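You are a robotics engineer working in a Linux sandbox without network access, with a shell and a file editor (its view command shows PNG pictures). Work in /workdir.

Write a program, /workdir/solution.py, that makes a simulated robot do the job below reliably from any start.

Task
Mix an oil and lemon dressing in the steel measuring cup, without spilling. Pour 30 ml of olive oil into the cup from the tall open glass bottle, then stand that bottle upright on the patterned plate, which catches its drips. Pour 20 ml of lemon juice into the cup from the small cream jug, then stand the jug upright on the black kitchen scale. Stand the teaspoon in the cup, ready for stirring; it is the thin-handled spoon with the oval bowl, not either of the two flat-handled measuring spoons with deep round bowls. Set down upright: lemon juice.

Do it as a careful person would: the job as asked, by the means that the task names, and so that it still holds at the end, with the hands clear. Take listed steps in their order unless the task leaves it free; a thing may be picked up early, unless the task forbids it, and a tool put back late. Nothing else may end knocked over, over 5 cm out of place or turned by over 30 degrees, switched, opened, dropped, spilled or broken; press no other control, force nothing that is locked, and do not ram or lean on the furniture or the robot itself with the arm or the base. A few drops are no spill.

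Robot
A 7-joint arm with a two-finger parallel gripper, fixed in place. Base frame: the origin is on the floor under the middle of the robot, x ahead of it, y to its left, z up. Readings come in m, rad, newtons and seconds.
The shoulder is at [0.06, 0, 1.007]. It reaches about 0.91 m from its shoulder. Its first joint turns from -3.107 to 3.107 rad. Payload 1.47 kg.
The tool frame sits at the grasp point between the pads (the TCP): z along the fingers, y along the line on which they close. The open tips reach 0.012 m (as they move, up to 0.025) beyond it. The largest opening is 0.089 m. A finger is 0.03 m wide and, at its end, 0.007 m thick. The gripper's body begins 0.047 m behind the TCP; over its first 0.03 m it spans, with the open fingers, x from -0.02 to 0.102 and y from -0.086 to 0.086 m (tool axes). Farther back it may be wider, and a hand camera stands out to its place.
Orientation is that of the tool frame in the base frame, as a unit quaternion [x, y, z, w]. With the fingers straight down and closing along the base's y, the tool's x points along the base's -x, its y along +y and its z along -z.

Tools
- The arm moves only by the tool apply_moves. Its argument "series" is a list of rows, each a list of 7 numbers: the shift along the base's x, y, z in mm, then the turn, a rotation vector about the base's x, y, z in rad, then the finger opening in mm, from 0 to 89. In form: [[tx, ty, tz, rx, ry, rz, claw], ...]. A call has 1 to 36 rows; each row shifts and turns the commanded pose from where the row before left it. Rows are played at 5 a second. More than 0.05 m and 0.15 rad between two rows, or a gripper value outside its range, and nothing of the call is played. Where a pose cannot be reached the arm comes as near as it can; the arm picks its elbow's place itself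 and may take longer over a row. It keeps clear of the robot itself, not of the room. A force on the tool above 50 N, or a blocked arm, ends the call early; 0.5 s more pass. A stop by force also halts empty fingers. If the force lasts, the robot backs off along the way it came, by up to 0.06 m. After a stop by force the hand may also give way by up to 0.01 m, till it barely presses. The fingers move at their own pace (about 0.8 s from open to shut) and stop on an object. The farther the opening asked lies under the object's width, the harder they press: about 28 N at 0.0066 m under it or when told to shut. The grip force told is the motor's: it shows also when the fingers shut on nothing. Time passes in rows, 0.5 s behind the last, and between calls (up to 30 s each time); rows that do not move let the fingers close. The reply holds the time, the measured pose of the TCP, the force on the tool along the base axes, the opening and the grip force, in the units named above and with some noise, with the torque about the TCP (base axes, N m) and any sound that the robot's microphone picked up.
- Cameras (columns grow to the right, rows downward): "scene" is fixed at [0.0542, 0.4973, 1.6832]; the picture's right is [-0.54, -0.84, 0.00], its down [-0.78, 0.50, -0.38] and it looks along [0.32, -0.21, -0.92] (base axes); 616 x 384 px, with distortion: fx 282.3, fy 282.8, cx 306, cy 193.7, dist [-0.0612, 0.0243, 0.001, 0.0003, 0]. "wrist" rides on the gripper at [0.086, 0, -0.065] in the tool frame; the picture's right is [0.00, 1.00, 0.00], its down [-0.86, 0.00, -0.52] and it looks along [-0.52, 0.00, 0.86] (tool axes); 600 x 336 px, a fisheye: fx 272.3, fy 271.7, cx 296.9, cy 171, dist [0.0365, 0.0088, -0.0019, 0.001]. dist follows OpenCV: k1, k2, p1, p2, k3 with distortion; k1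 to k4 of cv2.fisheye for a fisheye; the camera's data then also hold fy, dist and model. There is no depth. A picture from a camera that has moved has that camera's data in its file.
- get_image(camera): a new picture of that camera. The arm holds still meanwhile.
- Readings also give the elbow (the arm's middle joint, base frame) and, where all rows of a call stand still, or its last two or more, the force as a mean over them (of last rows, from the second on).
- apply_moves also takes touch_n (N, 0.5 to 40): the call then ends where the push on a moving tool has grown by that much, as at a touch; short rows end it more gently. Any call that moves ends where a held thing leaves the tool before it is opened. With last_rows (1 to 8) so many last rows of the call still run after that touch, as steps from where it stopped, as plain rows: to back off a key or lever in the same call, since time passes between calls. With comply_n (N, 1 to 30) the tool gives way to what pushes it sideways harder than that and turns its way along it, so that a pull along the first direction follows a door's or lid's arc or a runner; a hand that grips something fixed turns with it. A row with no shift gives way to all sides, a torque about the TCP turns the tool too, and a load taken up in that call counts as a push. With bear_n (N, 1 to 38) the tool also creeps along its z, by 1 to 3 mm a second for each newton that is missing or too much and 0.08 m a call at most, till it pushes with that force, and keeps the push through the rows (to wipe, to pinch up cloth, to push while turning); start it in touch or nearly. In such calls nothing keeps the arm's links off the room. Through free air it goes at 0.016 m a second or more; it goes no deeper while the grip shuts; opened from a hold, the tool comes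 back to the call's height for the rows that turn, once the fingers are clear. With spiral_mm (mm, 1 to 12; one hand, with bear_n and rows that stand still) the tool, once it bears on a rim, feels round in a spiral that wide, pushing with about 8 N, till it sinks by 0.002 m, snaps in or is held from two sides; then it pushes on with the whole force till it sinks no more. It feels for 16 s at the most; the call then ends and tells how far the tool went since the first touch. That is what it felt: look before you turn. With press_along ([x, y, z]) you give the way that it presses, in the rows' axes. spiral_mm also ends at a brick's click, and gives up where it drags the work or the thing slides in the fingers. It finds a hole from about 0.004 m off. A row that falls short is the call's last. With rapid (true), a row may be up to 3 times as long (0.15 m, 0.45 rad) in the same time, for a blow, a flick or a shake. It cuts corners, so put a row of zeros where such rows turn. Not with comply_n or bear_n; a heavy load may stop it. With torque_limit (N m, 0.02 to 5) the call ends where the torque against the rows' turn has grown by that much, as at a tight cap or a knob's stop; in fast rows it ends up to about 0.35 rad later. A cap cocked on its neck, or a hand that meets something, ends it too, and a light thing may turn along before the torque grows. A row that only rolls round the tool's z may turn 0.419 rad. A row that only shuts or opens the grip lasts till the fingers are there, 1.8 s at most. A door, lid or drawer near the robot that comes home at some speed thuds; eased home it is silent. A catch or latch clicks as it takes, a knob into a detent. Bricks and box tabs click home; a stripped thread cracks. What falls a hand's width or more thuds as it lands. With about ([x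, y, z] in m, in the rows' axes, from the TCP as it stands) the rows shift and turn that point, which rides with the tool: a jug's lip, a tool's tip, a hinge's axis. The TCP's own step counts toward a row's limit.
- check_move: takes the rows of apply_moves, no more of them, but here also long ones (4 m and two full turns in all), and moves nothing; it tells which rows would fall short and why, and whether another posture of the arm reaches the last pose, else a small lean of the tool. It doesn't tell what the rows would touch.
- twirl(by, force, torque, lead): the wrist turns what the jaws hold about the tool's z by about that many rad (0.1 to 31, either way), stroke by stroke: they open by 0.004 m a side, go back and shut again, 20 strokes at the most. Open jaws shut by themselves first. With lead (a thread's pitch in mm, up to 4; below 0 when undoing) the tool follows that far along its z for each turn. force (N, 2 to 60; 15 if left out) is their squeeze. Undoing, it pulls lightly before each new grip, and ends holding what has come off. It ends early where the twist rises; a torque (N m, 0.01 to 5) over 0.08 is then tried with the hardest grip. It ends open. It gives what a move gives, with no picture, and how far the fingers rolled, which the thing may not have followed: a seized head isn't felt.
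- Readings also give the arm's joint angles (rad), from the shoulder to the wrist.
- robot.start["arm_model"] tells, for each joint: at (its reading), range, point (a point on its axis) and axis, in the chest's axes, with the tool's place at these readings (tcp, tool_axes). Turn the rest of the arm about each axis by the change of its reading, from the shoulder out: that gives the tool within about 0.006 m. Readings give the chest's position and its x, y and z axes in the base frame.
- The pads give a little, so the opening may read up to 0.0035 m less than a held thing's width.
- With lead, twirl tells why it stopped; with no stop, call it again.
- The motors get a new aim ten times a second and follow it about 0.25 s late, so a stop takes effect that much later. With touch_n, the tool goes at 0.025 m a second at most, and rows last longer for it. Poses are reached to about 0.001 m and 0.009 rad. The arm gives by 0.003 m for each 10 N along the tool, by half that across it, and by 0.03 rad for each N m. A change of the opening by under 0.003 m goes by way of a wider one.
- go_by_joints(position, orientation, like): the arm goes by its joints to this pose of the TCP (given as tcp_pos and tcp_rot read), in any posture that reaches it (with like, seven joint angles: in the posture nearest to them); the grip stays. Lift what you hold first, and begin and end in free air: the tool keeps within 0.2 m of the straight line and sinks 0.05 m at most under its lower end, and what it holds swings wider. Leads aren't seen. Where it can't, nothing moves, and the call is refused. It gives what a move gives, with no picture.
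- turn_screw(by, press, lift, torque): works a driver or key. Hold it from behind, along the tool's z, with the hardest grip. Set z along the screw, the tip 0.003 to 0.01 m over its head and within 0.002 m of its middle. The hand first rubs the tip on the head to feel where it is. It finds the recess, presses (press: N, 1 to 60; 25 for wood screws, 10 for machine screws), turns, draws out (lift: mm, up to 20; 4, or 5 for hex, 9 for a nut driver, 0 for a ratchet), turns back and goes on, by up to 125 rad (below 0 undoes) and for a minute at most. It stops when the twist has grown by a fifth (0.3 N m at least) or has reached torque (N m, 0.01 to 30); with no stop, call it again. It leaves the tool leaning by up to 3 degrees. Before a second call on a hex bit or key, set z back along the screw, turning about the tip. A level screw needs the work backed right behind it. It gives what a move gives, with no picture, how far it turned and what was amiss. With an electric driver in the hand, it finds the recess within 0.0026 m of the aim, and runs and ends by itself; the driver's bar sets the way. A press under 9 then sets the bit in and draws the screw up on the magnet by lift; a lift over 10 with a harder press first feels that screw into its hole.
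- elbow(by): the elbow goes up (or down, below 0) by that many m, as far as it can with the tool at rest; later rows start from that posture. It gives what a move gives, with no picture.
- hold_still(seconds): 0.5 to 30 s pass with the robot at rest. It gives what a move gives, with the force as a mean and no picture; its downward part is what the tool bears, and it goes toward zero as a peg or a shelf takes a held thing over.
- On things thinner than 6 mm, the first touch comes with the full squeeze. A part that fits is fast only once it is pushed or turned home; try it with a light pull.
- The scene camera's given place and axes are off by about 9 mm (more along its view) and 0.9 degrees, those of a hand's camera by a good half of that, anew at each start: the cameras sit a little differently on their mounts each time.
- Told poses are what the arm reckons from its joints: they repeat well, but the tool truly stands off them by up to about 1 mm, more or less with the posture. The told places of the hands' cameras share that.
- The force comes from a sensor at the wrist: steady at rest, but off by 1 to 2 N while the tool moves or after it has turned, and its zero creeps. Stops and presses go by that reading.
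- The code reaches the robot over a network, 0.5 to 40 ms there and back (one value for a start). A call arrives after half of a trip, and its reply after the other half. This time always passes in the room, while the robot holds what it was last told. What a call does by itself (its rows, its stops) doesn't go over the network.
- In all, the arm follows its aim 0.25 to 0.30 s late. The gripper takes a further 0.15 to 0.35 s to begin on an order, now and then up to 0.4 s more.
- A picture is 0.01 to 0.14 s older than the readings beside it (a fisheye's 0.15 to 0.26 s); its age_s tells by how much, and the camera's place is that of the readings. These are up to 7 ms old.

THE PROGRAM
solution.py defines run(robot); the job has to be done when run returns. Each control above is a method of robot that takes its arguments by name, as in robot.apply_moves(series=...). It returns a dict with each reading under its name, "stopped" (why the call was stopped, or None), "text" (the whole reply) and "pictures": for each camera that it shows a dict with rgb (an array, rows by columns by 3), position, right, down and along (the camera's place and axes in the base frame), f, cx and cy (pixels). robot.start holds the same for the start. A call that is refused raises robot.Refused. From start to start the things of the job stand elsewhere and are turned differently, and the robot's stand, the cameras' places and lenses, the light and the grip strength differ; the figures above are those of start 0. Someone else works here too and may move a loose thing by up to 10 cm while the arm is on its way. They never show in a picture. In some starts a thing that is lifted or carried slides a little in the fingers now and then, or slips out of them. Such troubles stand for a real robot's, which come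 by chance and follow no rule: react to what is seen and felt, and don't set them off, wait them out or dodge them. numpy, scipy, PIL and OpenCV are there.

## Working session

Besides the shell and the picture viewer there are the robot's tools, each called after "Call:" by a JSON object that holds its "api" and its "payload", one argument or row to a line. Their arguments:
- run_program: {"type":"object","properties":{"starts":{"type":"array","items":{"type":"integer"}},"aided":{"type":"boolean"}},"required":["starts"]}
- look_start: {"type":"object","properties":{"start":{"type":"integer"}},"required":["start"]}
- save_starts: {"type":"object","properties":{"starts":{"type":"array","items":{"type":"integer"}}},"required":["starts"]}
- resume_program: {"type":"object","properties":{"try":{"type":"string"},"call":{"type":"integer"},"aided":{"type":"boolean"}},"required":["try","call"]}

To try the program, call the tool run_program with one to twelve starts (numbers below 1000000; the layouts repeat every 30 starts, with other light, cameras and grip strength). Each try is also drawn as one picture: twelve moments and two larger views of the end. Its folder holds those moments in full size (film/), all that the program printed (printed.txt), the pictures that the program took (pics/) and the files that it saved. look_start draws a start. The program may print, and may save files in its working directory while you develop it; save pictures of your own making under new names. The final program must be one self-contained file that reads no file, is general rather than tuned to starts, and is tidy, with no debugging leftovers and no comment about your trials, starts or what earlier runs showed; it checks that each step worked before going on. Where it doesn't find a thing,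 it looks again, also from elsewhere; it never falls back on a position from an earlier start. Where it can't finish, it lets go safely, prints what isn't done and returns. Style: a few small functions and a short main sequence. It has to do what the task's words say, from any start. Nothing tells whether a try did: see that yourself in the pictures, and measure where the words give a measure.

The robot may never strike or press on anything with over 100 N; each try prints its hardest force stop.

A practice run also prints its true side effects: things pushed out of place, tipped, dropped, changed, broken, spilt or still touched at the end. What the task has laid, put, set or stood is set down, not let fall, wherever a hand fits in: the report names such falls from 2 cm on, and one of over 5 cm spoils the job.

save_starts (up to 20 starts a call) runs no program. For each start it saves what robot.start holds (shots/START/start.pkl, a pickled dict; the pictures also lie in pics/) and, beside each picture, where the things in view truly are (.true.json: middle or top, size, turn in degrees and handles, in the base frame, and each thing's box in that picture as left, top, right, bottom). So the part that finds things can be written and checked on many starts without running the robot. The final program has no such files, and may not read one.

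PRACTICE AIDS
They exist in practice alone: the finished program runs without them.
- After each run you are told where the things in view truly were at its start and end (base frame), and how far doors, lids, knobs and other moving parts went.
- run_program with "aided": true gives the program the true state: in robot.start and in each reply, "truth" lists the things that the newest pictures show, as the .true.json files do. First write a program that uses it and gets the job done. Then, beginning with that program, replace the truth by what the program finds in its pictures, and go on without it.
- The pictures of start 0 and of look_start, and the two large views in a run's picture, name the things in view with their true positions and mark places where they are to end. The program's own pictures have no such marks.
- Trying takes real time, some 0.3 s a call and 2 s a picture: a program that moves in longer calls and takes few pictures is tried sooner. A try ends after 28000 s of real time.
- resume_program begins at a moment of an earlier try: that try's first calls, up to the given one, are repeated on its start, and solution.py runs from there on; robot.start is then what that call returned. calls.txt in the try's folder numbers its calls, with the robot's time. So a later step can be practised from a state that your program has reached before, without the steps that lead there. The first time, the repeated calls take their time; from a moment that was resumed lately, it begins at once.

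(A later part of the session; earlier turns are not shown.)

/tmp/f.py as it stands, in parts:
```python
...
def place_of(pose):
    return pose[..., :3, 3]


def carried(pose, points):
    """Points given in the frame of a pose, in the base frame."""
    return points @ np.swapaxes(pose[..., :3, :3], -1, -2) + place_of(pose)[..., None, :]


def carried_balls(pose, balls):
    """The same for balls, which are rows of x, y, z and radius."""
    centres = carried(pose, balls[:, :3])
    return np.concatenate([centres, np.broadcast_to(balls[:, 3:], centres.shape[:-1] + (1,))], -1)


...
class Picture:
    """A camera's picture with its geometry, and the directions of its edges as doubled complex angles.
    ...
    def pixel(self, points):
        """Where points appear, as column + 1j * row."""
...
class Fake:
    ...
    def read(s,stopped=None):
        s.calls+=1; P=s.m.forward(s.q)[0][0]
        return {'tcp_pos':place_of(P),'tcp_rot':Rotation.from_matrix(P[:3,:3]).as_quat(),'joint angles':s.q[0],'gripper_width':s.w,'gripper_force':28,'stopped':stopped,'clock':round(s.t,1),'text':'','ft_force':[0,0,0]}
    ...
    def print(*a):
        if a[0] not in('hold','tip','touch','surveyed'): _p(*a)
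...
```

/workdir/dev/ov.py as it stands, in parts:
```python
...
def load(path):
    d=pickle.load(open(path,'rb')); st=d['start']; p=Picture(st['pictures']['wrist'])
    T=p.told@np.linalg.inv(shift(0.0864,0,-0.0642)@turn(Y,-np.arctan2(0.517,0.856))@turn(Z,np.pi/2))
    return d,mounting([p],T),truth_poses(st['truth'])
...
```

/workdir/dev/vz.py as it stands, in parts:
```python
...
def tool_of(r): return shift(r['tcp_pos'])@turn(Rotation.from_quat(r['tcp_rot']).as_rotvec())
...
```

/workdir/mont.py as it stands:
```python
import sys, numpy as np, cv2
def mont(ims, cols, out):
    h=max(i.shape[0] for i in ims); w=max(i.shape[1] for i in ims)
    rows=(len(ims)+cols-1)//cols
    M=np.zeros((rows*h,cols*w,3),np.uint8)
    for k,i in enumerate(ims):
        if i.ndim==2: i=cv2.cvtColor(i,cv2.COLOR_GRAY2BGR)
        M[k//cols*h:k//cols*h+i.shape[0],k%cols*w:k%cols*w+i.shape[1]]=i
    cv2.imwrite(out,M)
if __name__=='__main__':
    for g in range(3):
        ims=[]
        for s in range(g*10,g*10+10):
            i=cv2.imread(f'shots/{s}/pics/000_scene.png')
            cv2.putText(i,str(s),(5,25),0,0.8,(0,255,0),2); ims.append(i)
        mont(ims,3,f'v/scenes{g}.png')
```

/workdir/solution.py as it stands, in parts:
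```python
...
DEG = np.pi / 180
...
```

```bash
cd /workdir
ls runs/009_start3 runs/009_start3/pics | head -30; stat -c '%y %n' runs/009_start*/log.pkl solution.py; cat > dev/ih.py <<'E'
exec(open('/workdir/dev/vz.py').read())
N=dict(bottle='olive oil bottle',jug='lemon juice jug',spoon='teaspoon'); C=dict(bottle=(0,0,0.134),jug=(-0.019,0,0.05),spoon=(0,0,0.007))
for d in sys.argv[1:]:
    print(d)
    for e in pickle.load(open(f'runs/{d}/log.pkl','rb')):
        if e['held']:
            T=[t for t in e['truth'] if t['name']==N[e['held']]]
            if not T: continue
            P=tool_of(e['read'])@inv(e['grip']); off=(inv(P)@np.r_[T[0]['centre'],1])[:3]-C[e['held']]
            print('  %6.1f %-6s %-28s'%(e['read']['clock'],e['held'],e['tag'][-28:]),(off*1000).round(0),'tilt',T[0]['tilt'],'model %.0f'%(np.arccos(P[2,2])/DEG),'w %.1f'%(1000*e['read']['gripper_width']),'tq',e['read']['wrist_torque'])
E
python3 dev/ih.py 009_start3 009_start4 009_start5 009_start9 009_start22 009_start27 009_start7 009_start15 | awk '!/scene/' | uniq
```

```text
runs/009_start3:
calls.txt
film
film.png
log.pkl
pics
printed.txt
solution.py

runs/009_start3/pics:
000_scene.json
000_scene.png
000_wrist.json
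000_wrist.png
006_wrist.json
006_wrist.png
008_wrist.json
008_wrist.png
010_wrist.json
010_wrist.png
013_wrist.json
013_wrist.png
015_wrist.json
015_wrist.png
016_scene.json
016_scene.png
024_wrist.json
024_wrist.png
032_wrist.json
032_wrist.png
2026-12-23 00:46:50.110113533 +0000 runs/009_start10/log.pkl
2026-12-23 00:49:26.150702165 +0000 runs/009_start11/log.pkl
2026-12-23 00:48:47.938119166 +0000 runs/009_start13/log.pkl
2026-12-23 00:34:26.212730275 +0000 runs/009_start15/log.pkl
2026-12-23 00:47:16.858114811 +0000 runs/009_start2/log.pkl
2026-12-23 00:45:37.188843075 +0000 runs/009_start22/log.pkl
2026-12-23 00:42:57.298102403 +0000 runs/009_start27/log.pkl
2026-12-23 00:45:43.134110331 +0000 runs/009_start3/log.pkl
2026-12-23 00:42:00.530099689 +0000 runs/009_start4/log.pkl
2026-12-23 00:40:42.936507096 +0000 runs/009_start5/log.pkl
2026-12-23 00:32:31.926072506 +0000 runs/009_start7/log.pkl
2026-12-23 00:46:06.538111450 +0000 runs/009_start9/log.pkl
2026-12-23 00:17:38.954029816 +0000 solution.py
009_start3
    40.5 bottle pour/take/check_hold         [-0. -0. -1.] tilt 0 model 0 w 61.9 tq [0.04, 0.02, 0.05]
    46.3 bottle pour/find_again              [-0.  0.  0.] tilt 18 model 19 w 61.9 tq [0.02, 0.03, 0.04]
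    56.3 bottle pour/dose                    [-0.  0.  0.] tilt 63 model 63 w 61.9 tq [0.15, -0.04, 0.13]
    67.3 bottle pour/dose                    [-0.  0.  0.] tilt 63 model 63 w 61.9 tq [0.16, -0.05, 0.1]
    76.8 bottle pour/dose                    [-1. -0. -4.] tilt 62 model 63 w 61.2 tq [0.18, -0.03, 0.17]
    86.4 bottle pour/dose                    [ 0.  0. -3.] tilt 62 model 63 w 61.2 tq [0.17, -0.05, 0.16]
    96.0 bottle pour/dose                    [ 0.  1. -4.] tilt 62 model 63 w 61.2 tq [0.16, -0.03, 0.15]
   105.2 bottle set_down/find_again          [-0.  0. -7.] tilt 16 model 18 w 61.2 tq [-0.01, -0.03, 0.21]
   111.2 bottle set_down                     [ 1. -0. -6.] tilt 3 model 0 w 61.2 tq [0.0, 0.0, 0.03]
   157.7 jug    pour/take/check_hold         [ 0.  1. -1.] tilt 0 model 0 w 65.2 tq [0.04, -0.02, -0.03]
   164.3 jug    pour/find_again              [-1.  1. -5.] tilt 10 model 12 w 62.8 tq [0.03, -0.01, -0.01]
   175.3 jug    pour/dose                    [ -3.  -0. -12.] tilt 45 model 49 w 61.6 tq [-0.05, -0.03, -0.02]
   186.2 jug    pour/dose                    [ -3.   1. -11.] tilt 45 model 49 w 61.6 tq [-0.03, -0.02, -0.01]
   195.8 jug    pour/dose                    [ -3.   0. -12.] tilt 45 model 48 w 61.6 tq [0.02, -0.02, -0.02]
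   205.8 jug    pour/dose                    [ -3.  -0. -11.] tilt 45 model 49 w 61.6 tq [-0.04, -0.05, -0.01]
   216.0 jug    pour/dose                    [ -2.  -0. -12.] tilt 45 model 49 w 61.6 tq [-0.06, -0.03, -0.02]
   227.6 jug    set_down/find_again          [ -2.  -2. -14.] tilt 19 model 19 w 61.6 tq [0.03, 0.03, -0.02]
   232.1 jug    set_down                     [ -3.  -4. -16.] tilt 6 model 0 w 60.8 tq [0.07, -0.04, 0.03]
   275.9 spoon  stand_spoon/take/check_hold  [0. 0. 0.] tilt 4 model 0 w 7.9 tq [-0.04, 0.04, 0.01]
   282.0 spoon  stand_spoon/find_again       [-1.  0.  0.] tilt 9 model 6 w 7.9 tq [-0.01, 0.04, 0.0]
   282.0 spoon  stand_spoon/find_again       [0. 1. 0.] tilt 9 model 6 w 7.9 tq [-0.01, 0.04, 0.0]
   288.2 spoon  stand_spoon                  [-0. -0. -0.] tilt 54 model 54 w 7.9 tq [-0.14, -0.02, 0.15]
   293.4 spoon  stand_spoon                  [-0.  1.  0.] tilt 54 model 54 w 7.9 tq [0.04, 0.02, -0.03]
009_start4
    37.0 bottle pour/take/check_hold         [ 1. -0.  0.] tilt 0 model 0 w 61.5 tq [-0.01, 0.0, 0.07]
    41.6 bottle pour/find_again              [ 0. -1.  1.] tilt 19 model 19 w 61.5 tq [0.0, 0.08, 0.0]
    52.0 bottle pour/dose                    [0. 1. 0.] tilt 57 model 57 w 61.2 tq [0.17, 0.0, -0.01]
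    63.0 bottle pour/dose                    [ 0.  1. -0.] tilt 57 model 57 w 61.2 tq [0.2, 0.01, -0.03]
    72.6 bottle pour/dose                    [ 1.  0. -1.] tilt 58 model 57 w 61.2 tq [0.19, 0.03, -0.01]
    82.3 bottle pour/dose                    [ 0.  1. -1.] tilt 58 model 58 w 61.2 tq [0.19, 0.04, -0.03]
    91.9 bottle pour/dose                    [ 0.  1. -1.] tilt 58 model 57 w 61.5 tq [0.21, 0.01, -0.06]
   101.8 bottle set_down/find_again          [0. 1. 0.] tilt 15 model 15 w 61.2 tq [0.04, 0.06, 0.0]
   108.0 bottle set_down                     [0. 1. 0.] tilt 0 model 0 w 61.2 tq [0.04, 0.01, 0.02]
   159.5 jug    pour/take/check_hold         [ 0. -1. -1.] tilt 0 model 0 w 66.9 tq [-0.01, 0.02, 0.02]
   167.9 jug    pour/find_again              [ 1. -0. -0.] tilt 18 model 18 w 66.9 tq [-0.01, 0.06, 0.02]
   178.0 jug    pour/dose                    [ 6. -0. -8.] tilt 22 model 42 w 66.0 tq [0.02, 0.11, -0.06]
   188.9 jug    pour/dose                    [ 7. -0. -8.] tilt 22 model 42 w 66.0 tq [0.04, 0.06, -0.05]
   198.6 jug    pour/dose                    [ 6.  0. -8.] tilt 22 model 42 w 65.7 tq [0.02, 0.11, -0.06]
   208.6 jug    pour/dose                    [ 7. -0. -8.] tilt 22 model 42 w 65.7 tq [-0.01, 0.06, -0.04]
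   218.5 jug    pour/dose                    [ 7. -0. -8.] tilt 21 model 42 w 65.7 tq [0.06, 0.06, -0.06]
   229.0 jug    set_down/find_again          [ 7.  0. -8.] tilt 22 model 8 w 65.7 tq [-0.02, 0.04, 0.01]
   234.6 jug    set_down                     [ 7.  0. -9.] tilt 23 model 0 w 65.7 tq [-0.08, 0.09, 0.06]
009_start5
    36.8 bottle pour/take/check_hold         [0. 0. 0.] tilt 0 model 0 w 63.2 tq [0.03, 0.01, 0.02]
    41.0 bottle pour/find_again              [0. 1. 0.] tilt 19 model 19 w 63.2 tq [0.08, 0.05, -0.02]
    41.0 bottle pour/find_again              [ 1.  1. -0.] tilt 19 model 19 w 63.2 tq [0.08, 0.05, -0.02]
    52.3 bottle pour/dose                    [-0. -1. -0.] tilt 65 model 64 w 63.2 tq [0.12, 0.0, 0.09]
    63.6 bottle pour/dose                    [-0.  0. -0.] tilt 65 model 64 w 63.2 tq [0.1, -0.03, 0.11]
    73.4 bottle pour/dose                    [-0.  0. -0.] tilt 65 model 65 w 63.2 tq [0.11, 0.02, 0.11]
    83.2 bottle pour/dose                    [ 0. -0. -1.] tilt 64 model 64 w 63.2 tq [0.1, 0.0, 0.14]
    93.1 bottle pour/dose                    [-1.  0. -0.] tilt 64 model 64 w 63.2 tq [0.1, -0.07, 0.12]
   101.4 bottle set_down/find_again          [-0. -0.  0.] tilt 13 model 13 w 63.2 tq [0.01, 0.01, -0.02]
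   107.4 bottle set_down                     [-1. -0. -1.] tilt 0 model 0 w 63.2 tq [-0.02, 0.01, 0.05]
   159.6 jug    pour/take/check_hold         [ 1.  0. -1.] tilt 0 model 0 w 66.3 tq [0.02, 0.01, -0.01]
   167.2 jug    pour/find_again              [ 1.  0. -0.] tilt 13 model 14 w 66.3 tq [0.07, 0.04, 0.01]
   177.8 jug    pour/dose                    [  8.   0. -15.] tilt 14 model 45 w 64.0 tq [0.12, 0.0, 0.0]
   189.8 jug    pour/dose                    [ 30.  -1. -24.] tilt 28 model 45 w 60.3 tq [0.08, 0.07, 0.0]
   199.7 jug    pour/dose                    [ 32.  -1. -24.] tilt 29 model 45 w 60.3 tq [0.01, 0.02, 0.0]
   210.0 jug    pour/dose                    [ 32.  -1. -25.] tilt 30 model 45 w 60.3 tq [0.06, 0.03, -0.01]
   220.2 jug    pour/dose                    [ 32.  -0. -25.] tilt 29 model 45 w 60.1 tq [0.05, 0.05, -0.01]
   225.5 jug                                 [ -14.    5. -152.] tilt 96 model 1 w 11.7 tq [0.01, -0.03, -0.05]
009_start9
    36.5 bottle pour/take/check_hold         [-0.  0. -0.] tilt 0 model 0 w 61.9 tq [0.01, 0.01, 0.05]
    41.0 bottle pour/find_again              [0. 1. 0.] tilt 20 model 19 w 61.9 tq [0.07, 0.06, 0.04]
    51.3 bottle pour/dose                    [ 0. -1. -6.] tilt 55 model 55 w 61.2 tq [0.22, -0.05, 0.01]
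    62.5 bottle pour/dose                    [ 0. -1. -6.] tilt 55 model 55 w 61.2 tq [0.21, -0.04, 0.05]
    72.2 bottle pour/dose                    [ 1. -2. -6.] tilt 54 model 55 w 61.2 tq [0.2, -0.07, 0.07]
    82.1 bottle pour/dose                    [ 1. -1. -6.] tilt 55 model 55 w 61.2 tq [0.2, -0.08, 0.05]
    91.8 bottle pour/dose                    [  0.  -2. -11.] tilt 54 model 55 w 61.2 tq [0.21, -0.09, 0.09]
   102.5 bottle set_down/find_again          [  0.  -1. -12.] tilt 21 model 18 w 61.2 tq [0.06, -0.09, 0.08]
   108.4 bottle set_down                     [ -0.  -0. -12.] tilt 8 model 0 w 61.2 tq [-0.03, -0.07, 0.0]
   160.3 jug    pour/take/check_hold         [  0.   0. -11.] tilt 15 model 0 w 62.6 tq [-0.03, -0.01, 0.02]
   169.1 jug    pour/find_again              [  0.   1. -10.] tilt 9 model 17 w 62.6 tq [-0.01, 0.04, 0.0]
   180.0 jug    pour/dose                    [  2.  -1. -13.] tilt 22 model 43 w 61.9 tq [0.1, 0.05, 0.01]
   180.0 jug    pour/dose                    [  2.   0. -13.] tilt 22 model 43 w 61.9 tq [0.1, 0.05, 0.01]
   191.4 jug    pour/dose                    [  6.   1. -18.] tilt 14 model 43 w 61.2 tq [0.08, 0.03, 0.01]
   201.6 jug    pour/dose                    [  6.   0. -18.] tilt 14 model 43 w 61.2 tq [0.13, -0.01, 0.0]
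   211.9 jug    pour/dose                    [  5.  -0. -20.] tilt 13 model 43 w 60.8 tq [0.09, 0.01, -0.01]
   222.3 jug    pour/dose                    [  6.  -1. -20.] tilt 12 model 43 w 60.5 tq [0.14, -0.03, 0.0]
   233.9 jug    set_down/find_again          [  1.  -0. -21.] tilt 28 model 4 w 60.8 tq [0.05, 0.03, 0.04]
   238.7 jug    set_down                     [  1.  -1. -22.] tilt 28 model 0 w 60.8 tq [0.07, 0.02, 0.07]
   284.0 spoon  stand_spoon/take/check_hold  [ 1. -1.  1.] tilt 3 model 0 w 7.9 tq [0.0, 0.03, 0.0]
   288.5 spoon  stand_spoon/find_again       [ 0. -1.  2.] tilt 17 model 14 w 7.9 tq [-0.02, 0.04, 0.01]
   294.7 spoon  stand_spoon                  [-0. -1.  2.] tilt 53 model 54 w 7.9 tq [-0.04, -0.01, -0.02]
   299.9 spoon  stand_spoon                  [-0.  0.  2.] tilt 52 model 54 w 7.9 tq [0.0, 0.03, -0.02]
009_start22
    36.4 bottle pour/take/check_hold         [-1.  1. -0.] tilt 0 model 0 w 62.4 tq [0.06, 0.01, 0.0]
    40.9 bottle pour/find_again              [-0.  0.  0.] tilt 16 model 16 w 62.4 tq [-0.11, 0.01, 0.05]
    51.2 bottle pour/dose                    [-0. -0.  0.] tilt 65 model 65 w 62.4 tq [0.17, -0.08, 0.04]
    62.1 bottle pour/dose                    [ 0.  0. -1.] tilt 65 model 65 w 62.4 tq [0.16, -0.1, 0.02]
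    71.9 bottle pour/dose                    [-1. -1.  0.] tilt 65 model 65 w 61.5 tq [0.15, -0.07, 0.07]
    81.5 bottle pour/dose                    [-0.  0.  0.] tilt 65 model 65 w 61.5 tq [0.17, -0.08, 0.03]
    91.0 bottle pour/dose                    [-1.  0. -0.] tilt 65 model 65 w 61.5 tq [0.16, -0.09, 0.04]
   100.9 bottle set_down/find_again          [-0. -1. -8.] tilt 17 model 18 w 61.2 tq [-0.02, -0.16, 0.05]
   106.9 bottle set_down                     [-0. -1. -9.] tilt 2 model 0 w 61.2 tq [-0.11, -0.13, 0.09]
   159.4 jug    pour/take/check_hold         [ 2. -0. -5.] tilt 1 model 0 w 64.4 tq [-0.02, 0.02, -0.02]
   166.5 jug    pour/find_again              [ 2. -0. -4.] tilt 4 model 4 w 64.4 tq [0.01, -0.02, 0.0]
   177.3 jug    pour/dose                    [  6.   1. -10.] tilt 41 model 44 w 62.1 tq [-0.04, 0.04, 0.02]
   187.5 jug    pour/dose                    [  6.   1. -10.] tilt 41 model 44 w 62.1 tq [-0.05, 0.04, 0.02]
   196.4 jug    pour/dose                    [ 32.   2. -14.] tilt 14 model 44 w 61.2 tq [-0.05, 0.09, 0.03]
   205.6 jug    pour/dose                    [ 31.   2. -14.] tilt 14 model 44 w 61.2 tq [0.02, 0.08, 0.01]
   214.7 jug    pour/dose                    [ 31.   3. -14.] tilt 14 model 44 w 61.2 tq [0.01, 0.11, 0.01]
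   224.2 jug    set_down/find_again          [ 31.   2. -14.] tilt 27 model 5 w 61.2 tq [0.01, 0.06, -0.02]
   230.5 jug    set_down                     [ 31.   3. -14.] tilt 30 model 0 w 61.2 tq [0.0, 0.09, 0.03]
009_start27
    39.2 bottle pour/take/check_hold         [ 0. -1. -1.] tilt 0 model 0 w 62.0 tq [-0.04, 0.0, 0.01]
    46.4 bottle pour/find_again              [-1. -1. -0.] tilt 12 model 12 w 62.0 tq [0.0, 0.05, -0.03]
    58.4 bottle pour/dose                    [ 0. -1. -1.] tilt 51 model 51 w 62.0 tq [-0.14, -0.1, 0.02]
    69.8 bottle pour/dose                    [ 0. -2. -0.] tilt 51 model 51 w 62.0 tq [-0.16, -0.11, 0.05]
    79.9 bottle pour/dose                    [ 0. -1. -4.] tilt 50 model 51 w 61.2 tq [-0.13, -0.19, 0.04]
    89.7 bottle pour/dose                    [-0. -1. -4.] tilt 51 model 51 w 61.2 tq [-0.13, -0.19, 0.07]
    99.5 bottle pour/dose                    [ 1. -2. -7.] tilt 50 model 51 w 61.2 tq [-0.18, -0.12, 0.09]
   111.2 bottle set_down/find_again          [ 1. -2. -7.] tilt 11 model 12 w 61.2 tq [0.03, 0.0, -0.1]
   117.9 bottle set_down                     [  0.  -0. -10.] tilt 3 model 0 w 61.2 tq [0.01, 0.02, -0.01]
   171.1 jug    pour/take/check_hold         [ 0. -1. -1.] tilt 0 model 0 w 66.0 tq [-0.04, 0.0, 0.0]
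   178.6 jug    pour/find_again              [-0. -0. -1.] tilt 8 model 8 w 66.0 tq [-0.13, 0.13, 0.0]
   191.2 jug    pour/dose                    [ 1. -1. -1.] tilt 42 model 42 w 65.6 tq [-0.52, 0.57, -0.14]
   201.5 jug    pour/dose                    [ 4. -2. -6.] tilt 40 model 42 w 63.1 tq [-0.46, 0.63, -0.17]
   210.5 jug    pour/dose                    [ 5. -1. -7.] tilt 40 model 42 w 63.1 tq [-0.55, 0.58, -0.14]
   219.7 jug    pour/dose                    [ 4. -2. -6.] tilt 40 model 42 w 63.1 tq [-0.47, 0.62, -0.16]
   229.7 jug    pour/dose                    [ 12.  -3. -13.] tilt 32 model 42 w 61.2 tq [-0.53, 0.57, -0.15]
   239.4 jug    set_down/find_again          [ 13.  -2. -13.] tilt 9 model 3 w 61.2 tq [-0.23, 0.59, 0.28]
   244.4 jug    set_down                     [ 13.  -1. -13.] tilt 10 model 0 w 61.2 tq [-0.37, 0.54, 0.11]
   296.1 spoon  stand_spoon/take/check_hold  [ 0. -1.  0.] tilt 7 model 0 w 7.7 tq [0.01, -0.02, -0.01]
   300.7 spoon                               [  27.   37. -126.] tilt 176 model 2 w 0.0 tq [-0.04, 0.09, -0.03]
009_start7
    38.6 bottle pour/take/check_hold         [  0.   1. -36.] tilt 0 model 0 w 61.2 tq [-0.02, 0.01, 0.05]
    46.0 bottle pour/find_again              [ -0.   1. -36.] tilt 18 model 17 w 61.2 tq [-0.17, 0.0, 0.01]
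    46.0 bottle pour/find_again              [  0.   0. -36.] tilt 18 model 17 w 61.2 tq [-0.17, 0.0, 0.01]
    56.2 bottle pour/dose                    [ -0.   2. -41.] tilt 61 model 61 w 61.2 tq [-0.4, 0.22, -0.01]
    56.2 bottle pour/dose                    [  0.   1. -41.] tilt 61 model 61 w 61.2 tq [-0.4, 0.22, -0.01]
    67.3 bottle pour/dose                    [  0.   1. -46.] tilt 61 model 61 w 61.2 tq [-0.41, 0.26, 0.01]
    77.0 bottle pour/dose                    [ -0.   2. -46.] tilt 61 model 61 w 61.2 tq [-0.39, 0.29, 0.0]
    86.7 bottle pour/dose                    [  1.  -0. -47.] tilt 61 model 61 w 61.5 tq [-0.44, 0.18, -0.01]
    96.3 bottle pour/dose                    [  3.   1. -53.] tilt 57 model 62 w 62.1 tq [-0.47, 0.22, 0.0]
   109.2 bottle set_down/find_again          [  3.   0. -54.] tilt 11 model 20 w 62.1 tq [-0.13, -0.03, -0.05]
   116.0 bottle set_down                     [  0.  -0. -52.] tilt 5 model 0 w 61.5 tq [0.16, 0.25, 0.0]
   117.8 bottle                              [ -2.   0. -41.] tilt 3 model 2 w 61.2 tq [-0.29, -0.19, -0.06]
009_start15
    37.6 bottle pour/take/check_hold         [  0.  -0. -40.] tilt 0 model 0 w 63.1 tq [-0.03, 0.0, 0.02]
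    42.4 bottle pour/find_again              [  0.   1. -40.] tilt 19 model 19 w 63.1 tq [0.0, -0.18, 0.0]
    52.8 bottle pour/dose                    [ -0.   0. -43.] tilt 62 model 62 w 63.1 tq [-0.44, -0.21, 0.05]
    64.1 bottle pour/dose                    [  0.   0. -43.] tilt 62 model 62 w 63.1 tq [-0.43, -0.23, 0.07]
    73.8 bottle pour/dose                    [ -0.   0. -43.] tilt 62 model 62 w 63.1 tq [-0.4, -0.23, 0.03]
    83.8 bottle pour/dose                    [ -0.   0. -43.] tilt 62 model 62 w 63.1 tq [-0.39, -0.24, 0.03]
    93.7 bottle pour/dose                    [  0.   0. -43.] tilt 62 model 62 w 63.1 tq [-0.38, -0.26, 0.02]
   106.1 bottle set_down/find_again          [  1.   0. -43.] tilt 16 model 17 w 63.1 tq [-0.04, -0.21, 0.04]
   106.1 bottle set_down/find_again          [  1.   0. -44.] tilt 16 model 17 w 63.1 tq [-0.04, -0.21, 0.04]
   112.5 bottle set_down                     [ -0.   3. -50.] tilt 1 model 0 w 63.1 tq [-0.09, 0.23, 0.09]
   114.3 bottle                              [ -1.   5. -38.] tilt 0 model 1 w 63.1 tq [-0.41, 0.44, 0.1]
```

```bash
cd /workdir; cat >> dev/vz.py <<'E'
def load(d):
    """log entries of a run with their pictures"""
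    L=pickle.load(open(f'runs/{d}/log.pkl','rb')); files=sorted(glob.glob(f'runs/{d}/pics/*.png'),key=lambda f:int(f.split('/')[-1].split('_')[0])); files=[f for f in files if '/000_' not in f]
    assert len(files)==len(L),(len(files),len(L))
    for e,f in zip(L,files): e['file']=f
    return L
def rgb(e):
    if 'rgb' not in e: e['rgb']=cv2.imread(e['file'])[...,::-1].copy()
    return e
def pic(e,mount=None,balls=True):
    rgb(e)
    if e['cam']=='scene': return Picture(e)
    return Picture(e,mount if mount is not None else e['mount'] if e['mount'] is not None else np.eye(4),carried_balls(e['pose'],e['hand']) if balls else ())
E
cat > /tmp/a.py <<'E'
exec(open('/workdir/dev/vz.py').read())
C=[]
for S in (2,3,4,5,9,10,11,13,22,27):
    L=load(f'009_start{S}')
    for e in L:
        if e['cam']=='wrist' and e['held']!='jug' and 'jug' in e['true']:
            P=e['true']['jug']; c=(inv(P)@np.r_[e['position'],1])[:3]-(0,0,.05); d=norm(c)
            if abs(P[2,3]-.9)<.002 and (place_of(P)+.05*Z-e['position'])@e['along']/d>0.8: C.append((abs(c[1])/d/d,d,abs(c[1])/d,S,e))
C.sort(key=lambda c:-c[0]); ims=[]
for c in C[:6]:
    e=c[4]; print(c[:4],e['tag']); p=pic(e,balls=False); P=e['true']['jug']
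    xs,zs=np.meshgrid(np.arange(-100,60,.3),np.arange(120,-10,-.3)); pts=carried(P,np.stack([xs,0*xs,zs],-1).reshape(-1,3)/1000); px=p.pixel(pts).reshape(xs.shape)
    im=cv2.remap(e['rgb'][...,::-1].copy(),px.real.astype('f4'),px.imag.astype('f4'),cv2.INTER_CUBIC)
    for x in range(-100,60,10):
        for z in range(0,120,10): cv2.circle(im,(int((x+100)/.3),int((120-z)/.3)),2 if x%50==0 or z%50==0 else 1,(0,0,255),-1)
    ims.append(im)
cv2.imwrite('v/s.png',np.vstack([np.hstack(ims[:3]),np.hstack(ims[3:6])]))
E
python3 /tmp/a.py
```

```text
(np.float64(2.1831033459588465), np.float64(0.4114633331400408), np.float64(0.8982669793174025), 3) set_down
(np.float64(1.3134604693834255), np.float64(0.5483176795191155), np.float64(0.7201935967124081), 3) set_down/find_again
(np.float64(1.1952484667962093), np.float64(0.6389441552409866), np.float64(0.7636970219201884), 3) pour/find_again
(np.float64(1.1330566590056719), np.float64(0.39197322420158054), np.float64(0.444127871833524), 22) set_down
(np.float64(0.9623077424928588), np.float64(0.5283941180216771), np.float64(0.5084777508599453), 13) survey
(np.float64(0.9606296985556699), np.float64(0.5273322759435545), np.float64(0.5065710452783321), 13) survey
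```

View /workdir/v/s.png

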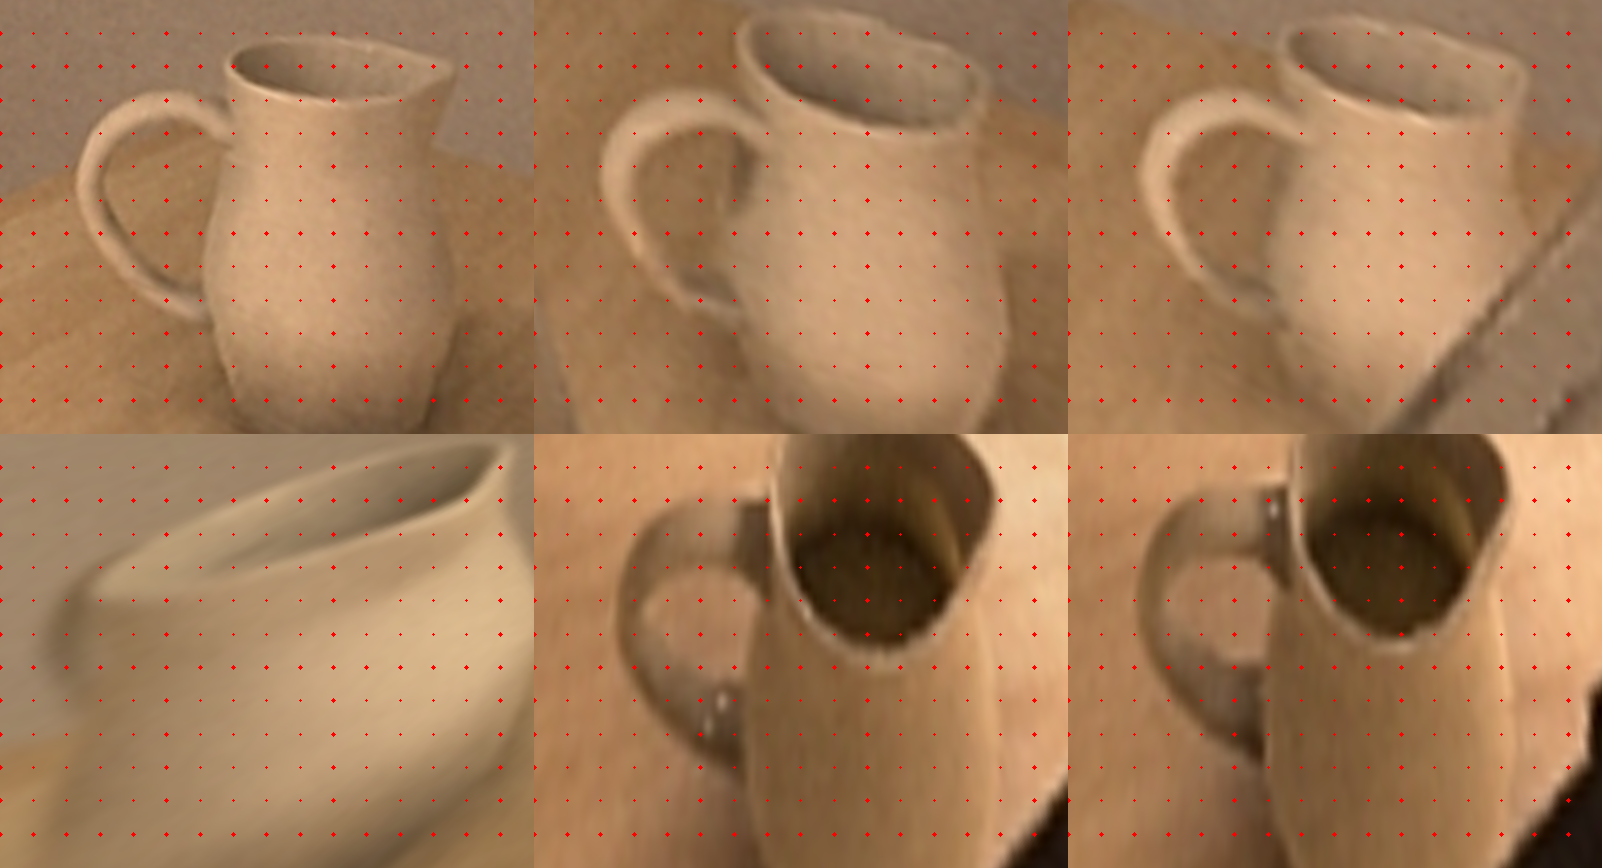

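```bash
cd /workdir; cat > /tmp/a.py <<'E'
exec(open('/workdir/dev/vz.py').read())
ims=[]
for S,idx in ((3,0),(15,0),(9,0),(7,0)):
    L=[e for e in load(f'009_start{S}') if e['cam']=='wrist' and e['held']=='bottle']
    ims.append(np.hstack([rgb(L[i])['rgb'][...,::-1] for i in (0,7,8)]))
cv2.imwrite('v/s.png',np.vstack(ims))
E
python3 /tmp/a.py
```

```text
(no output)
```

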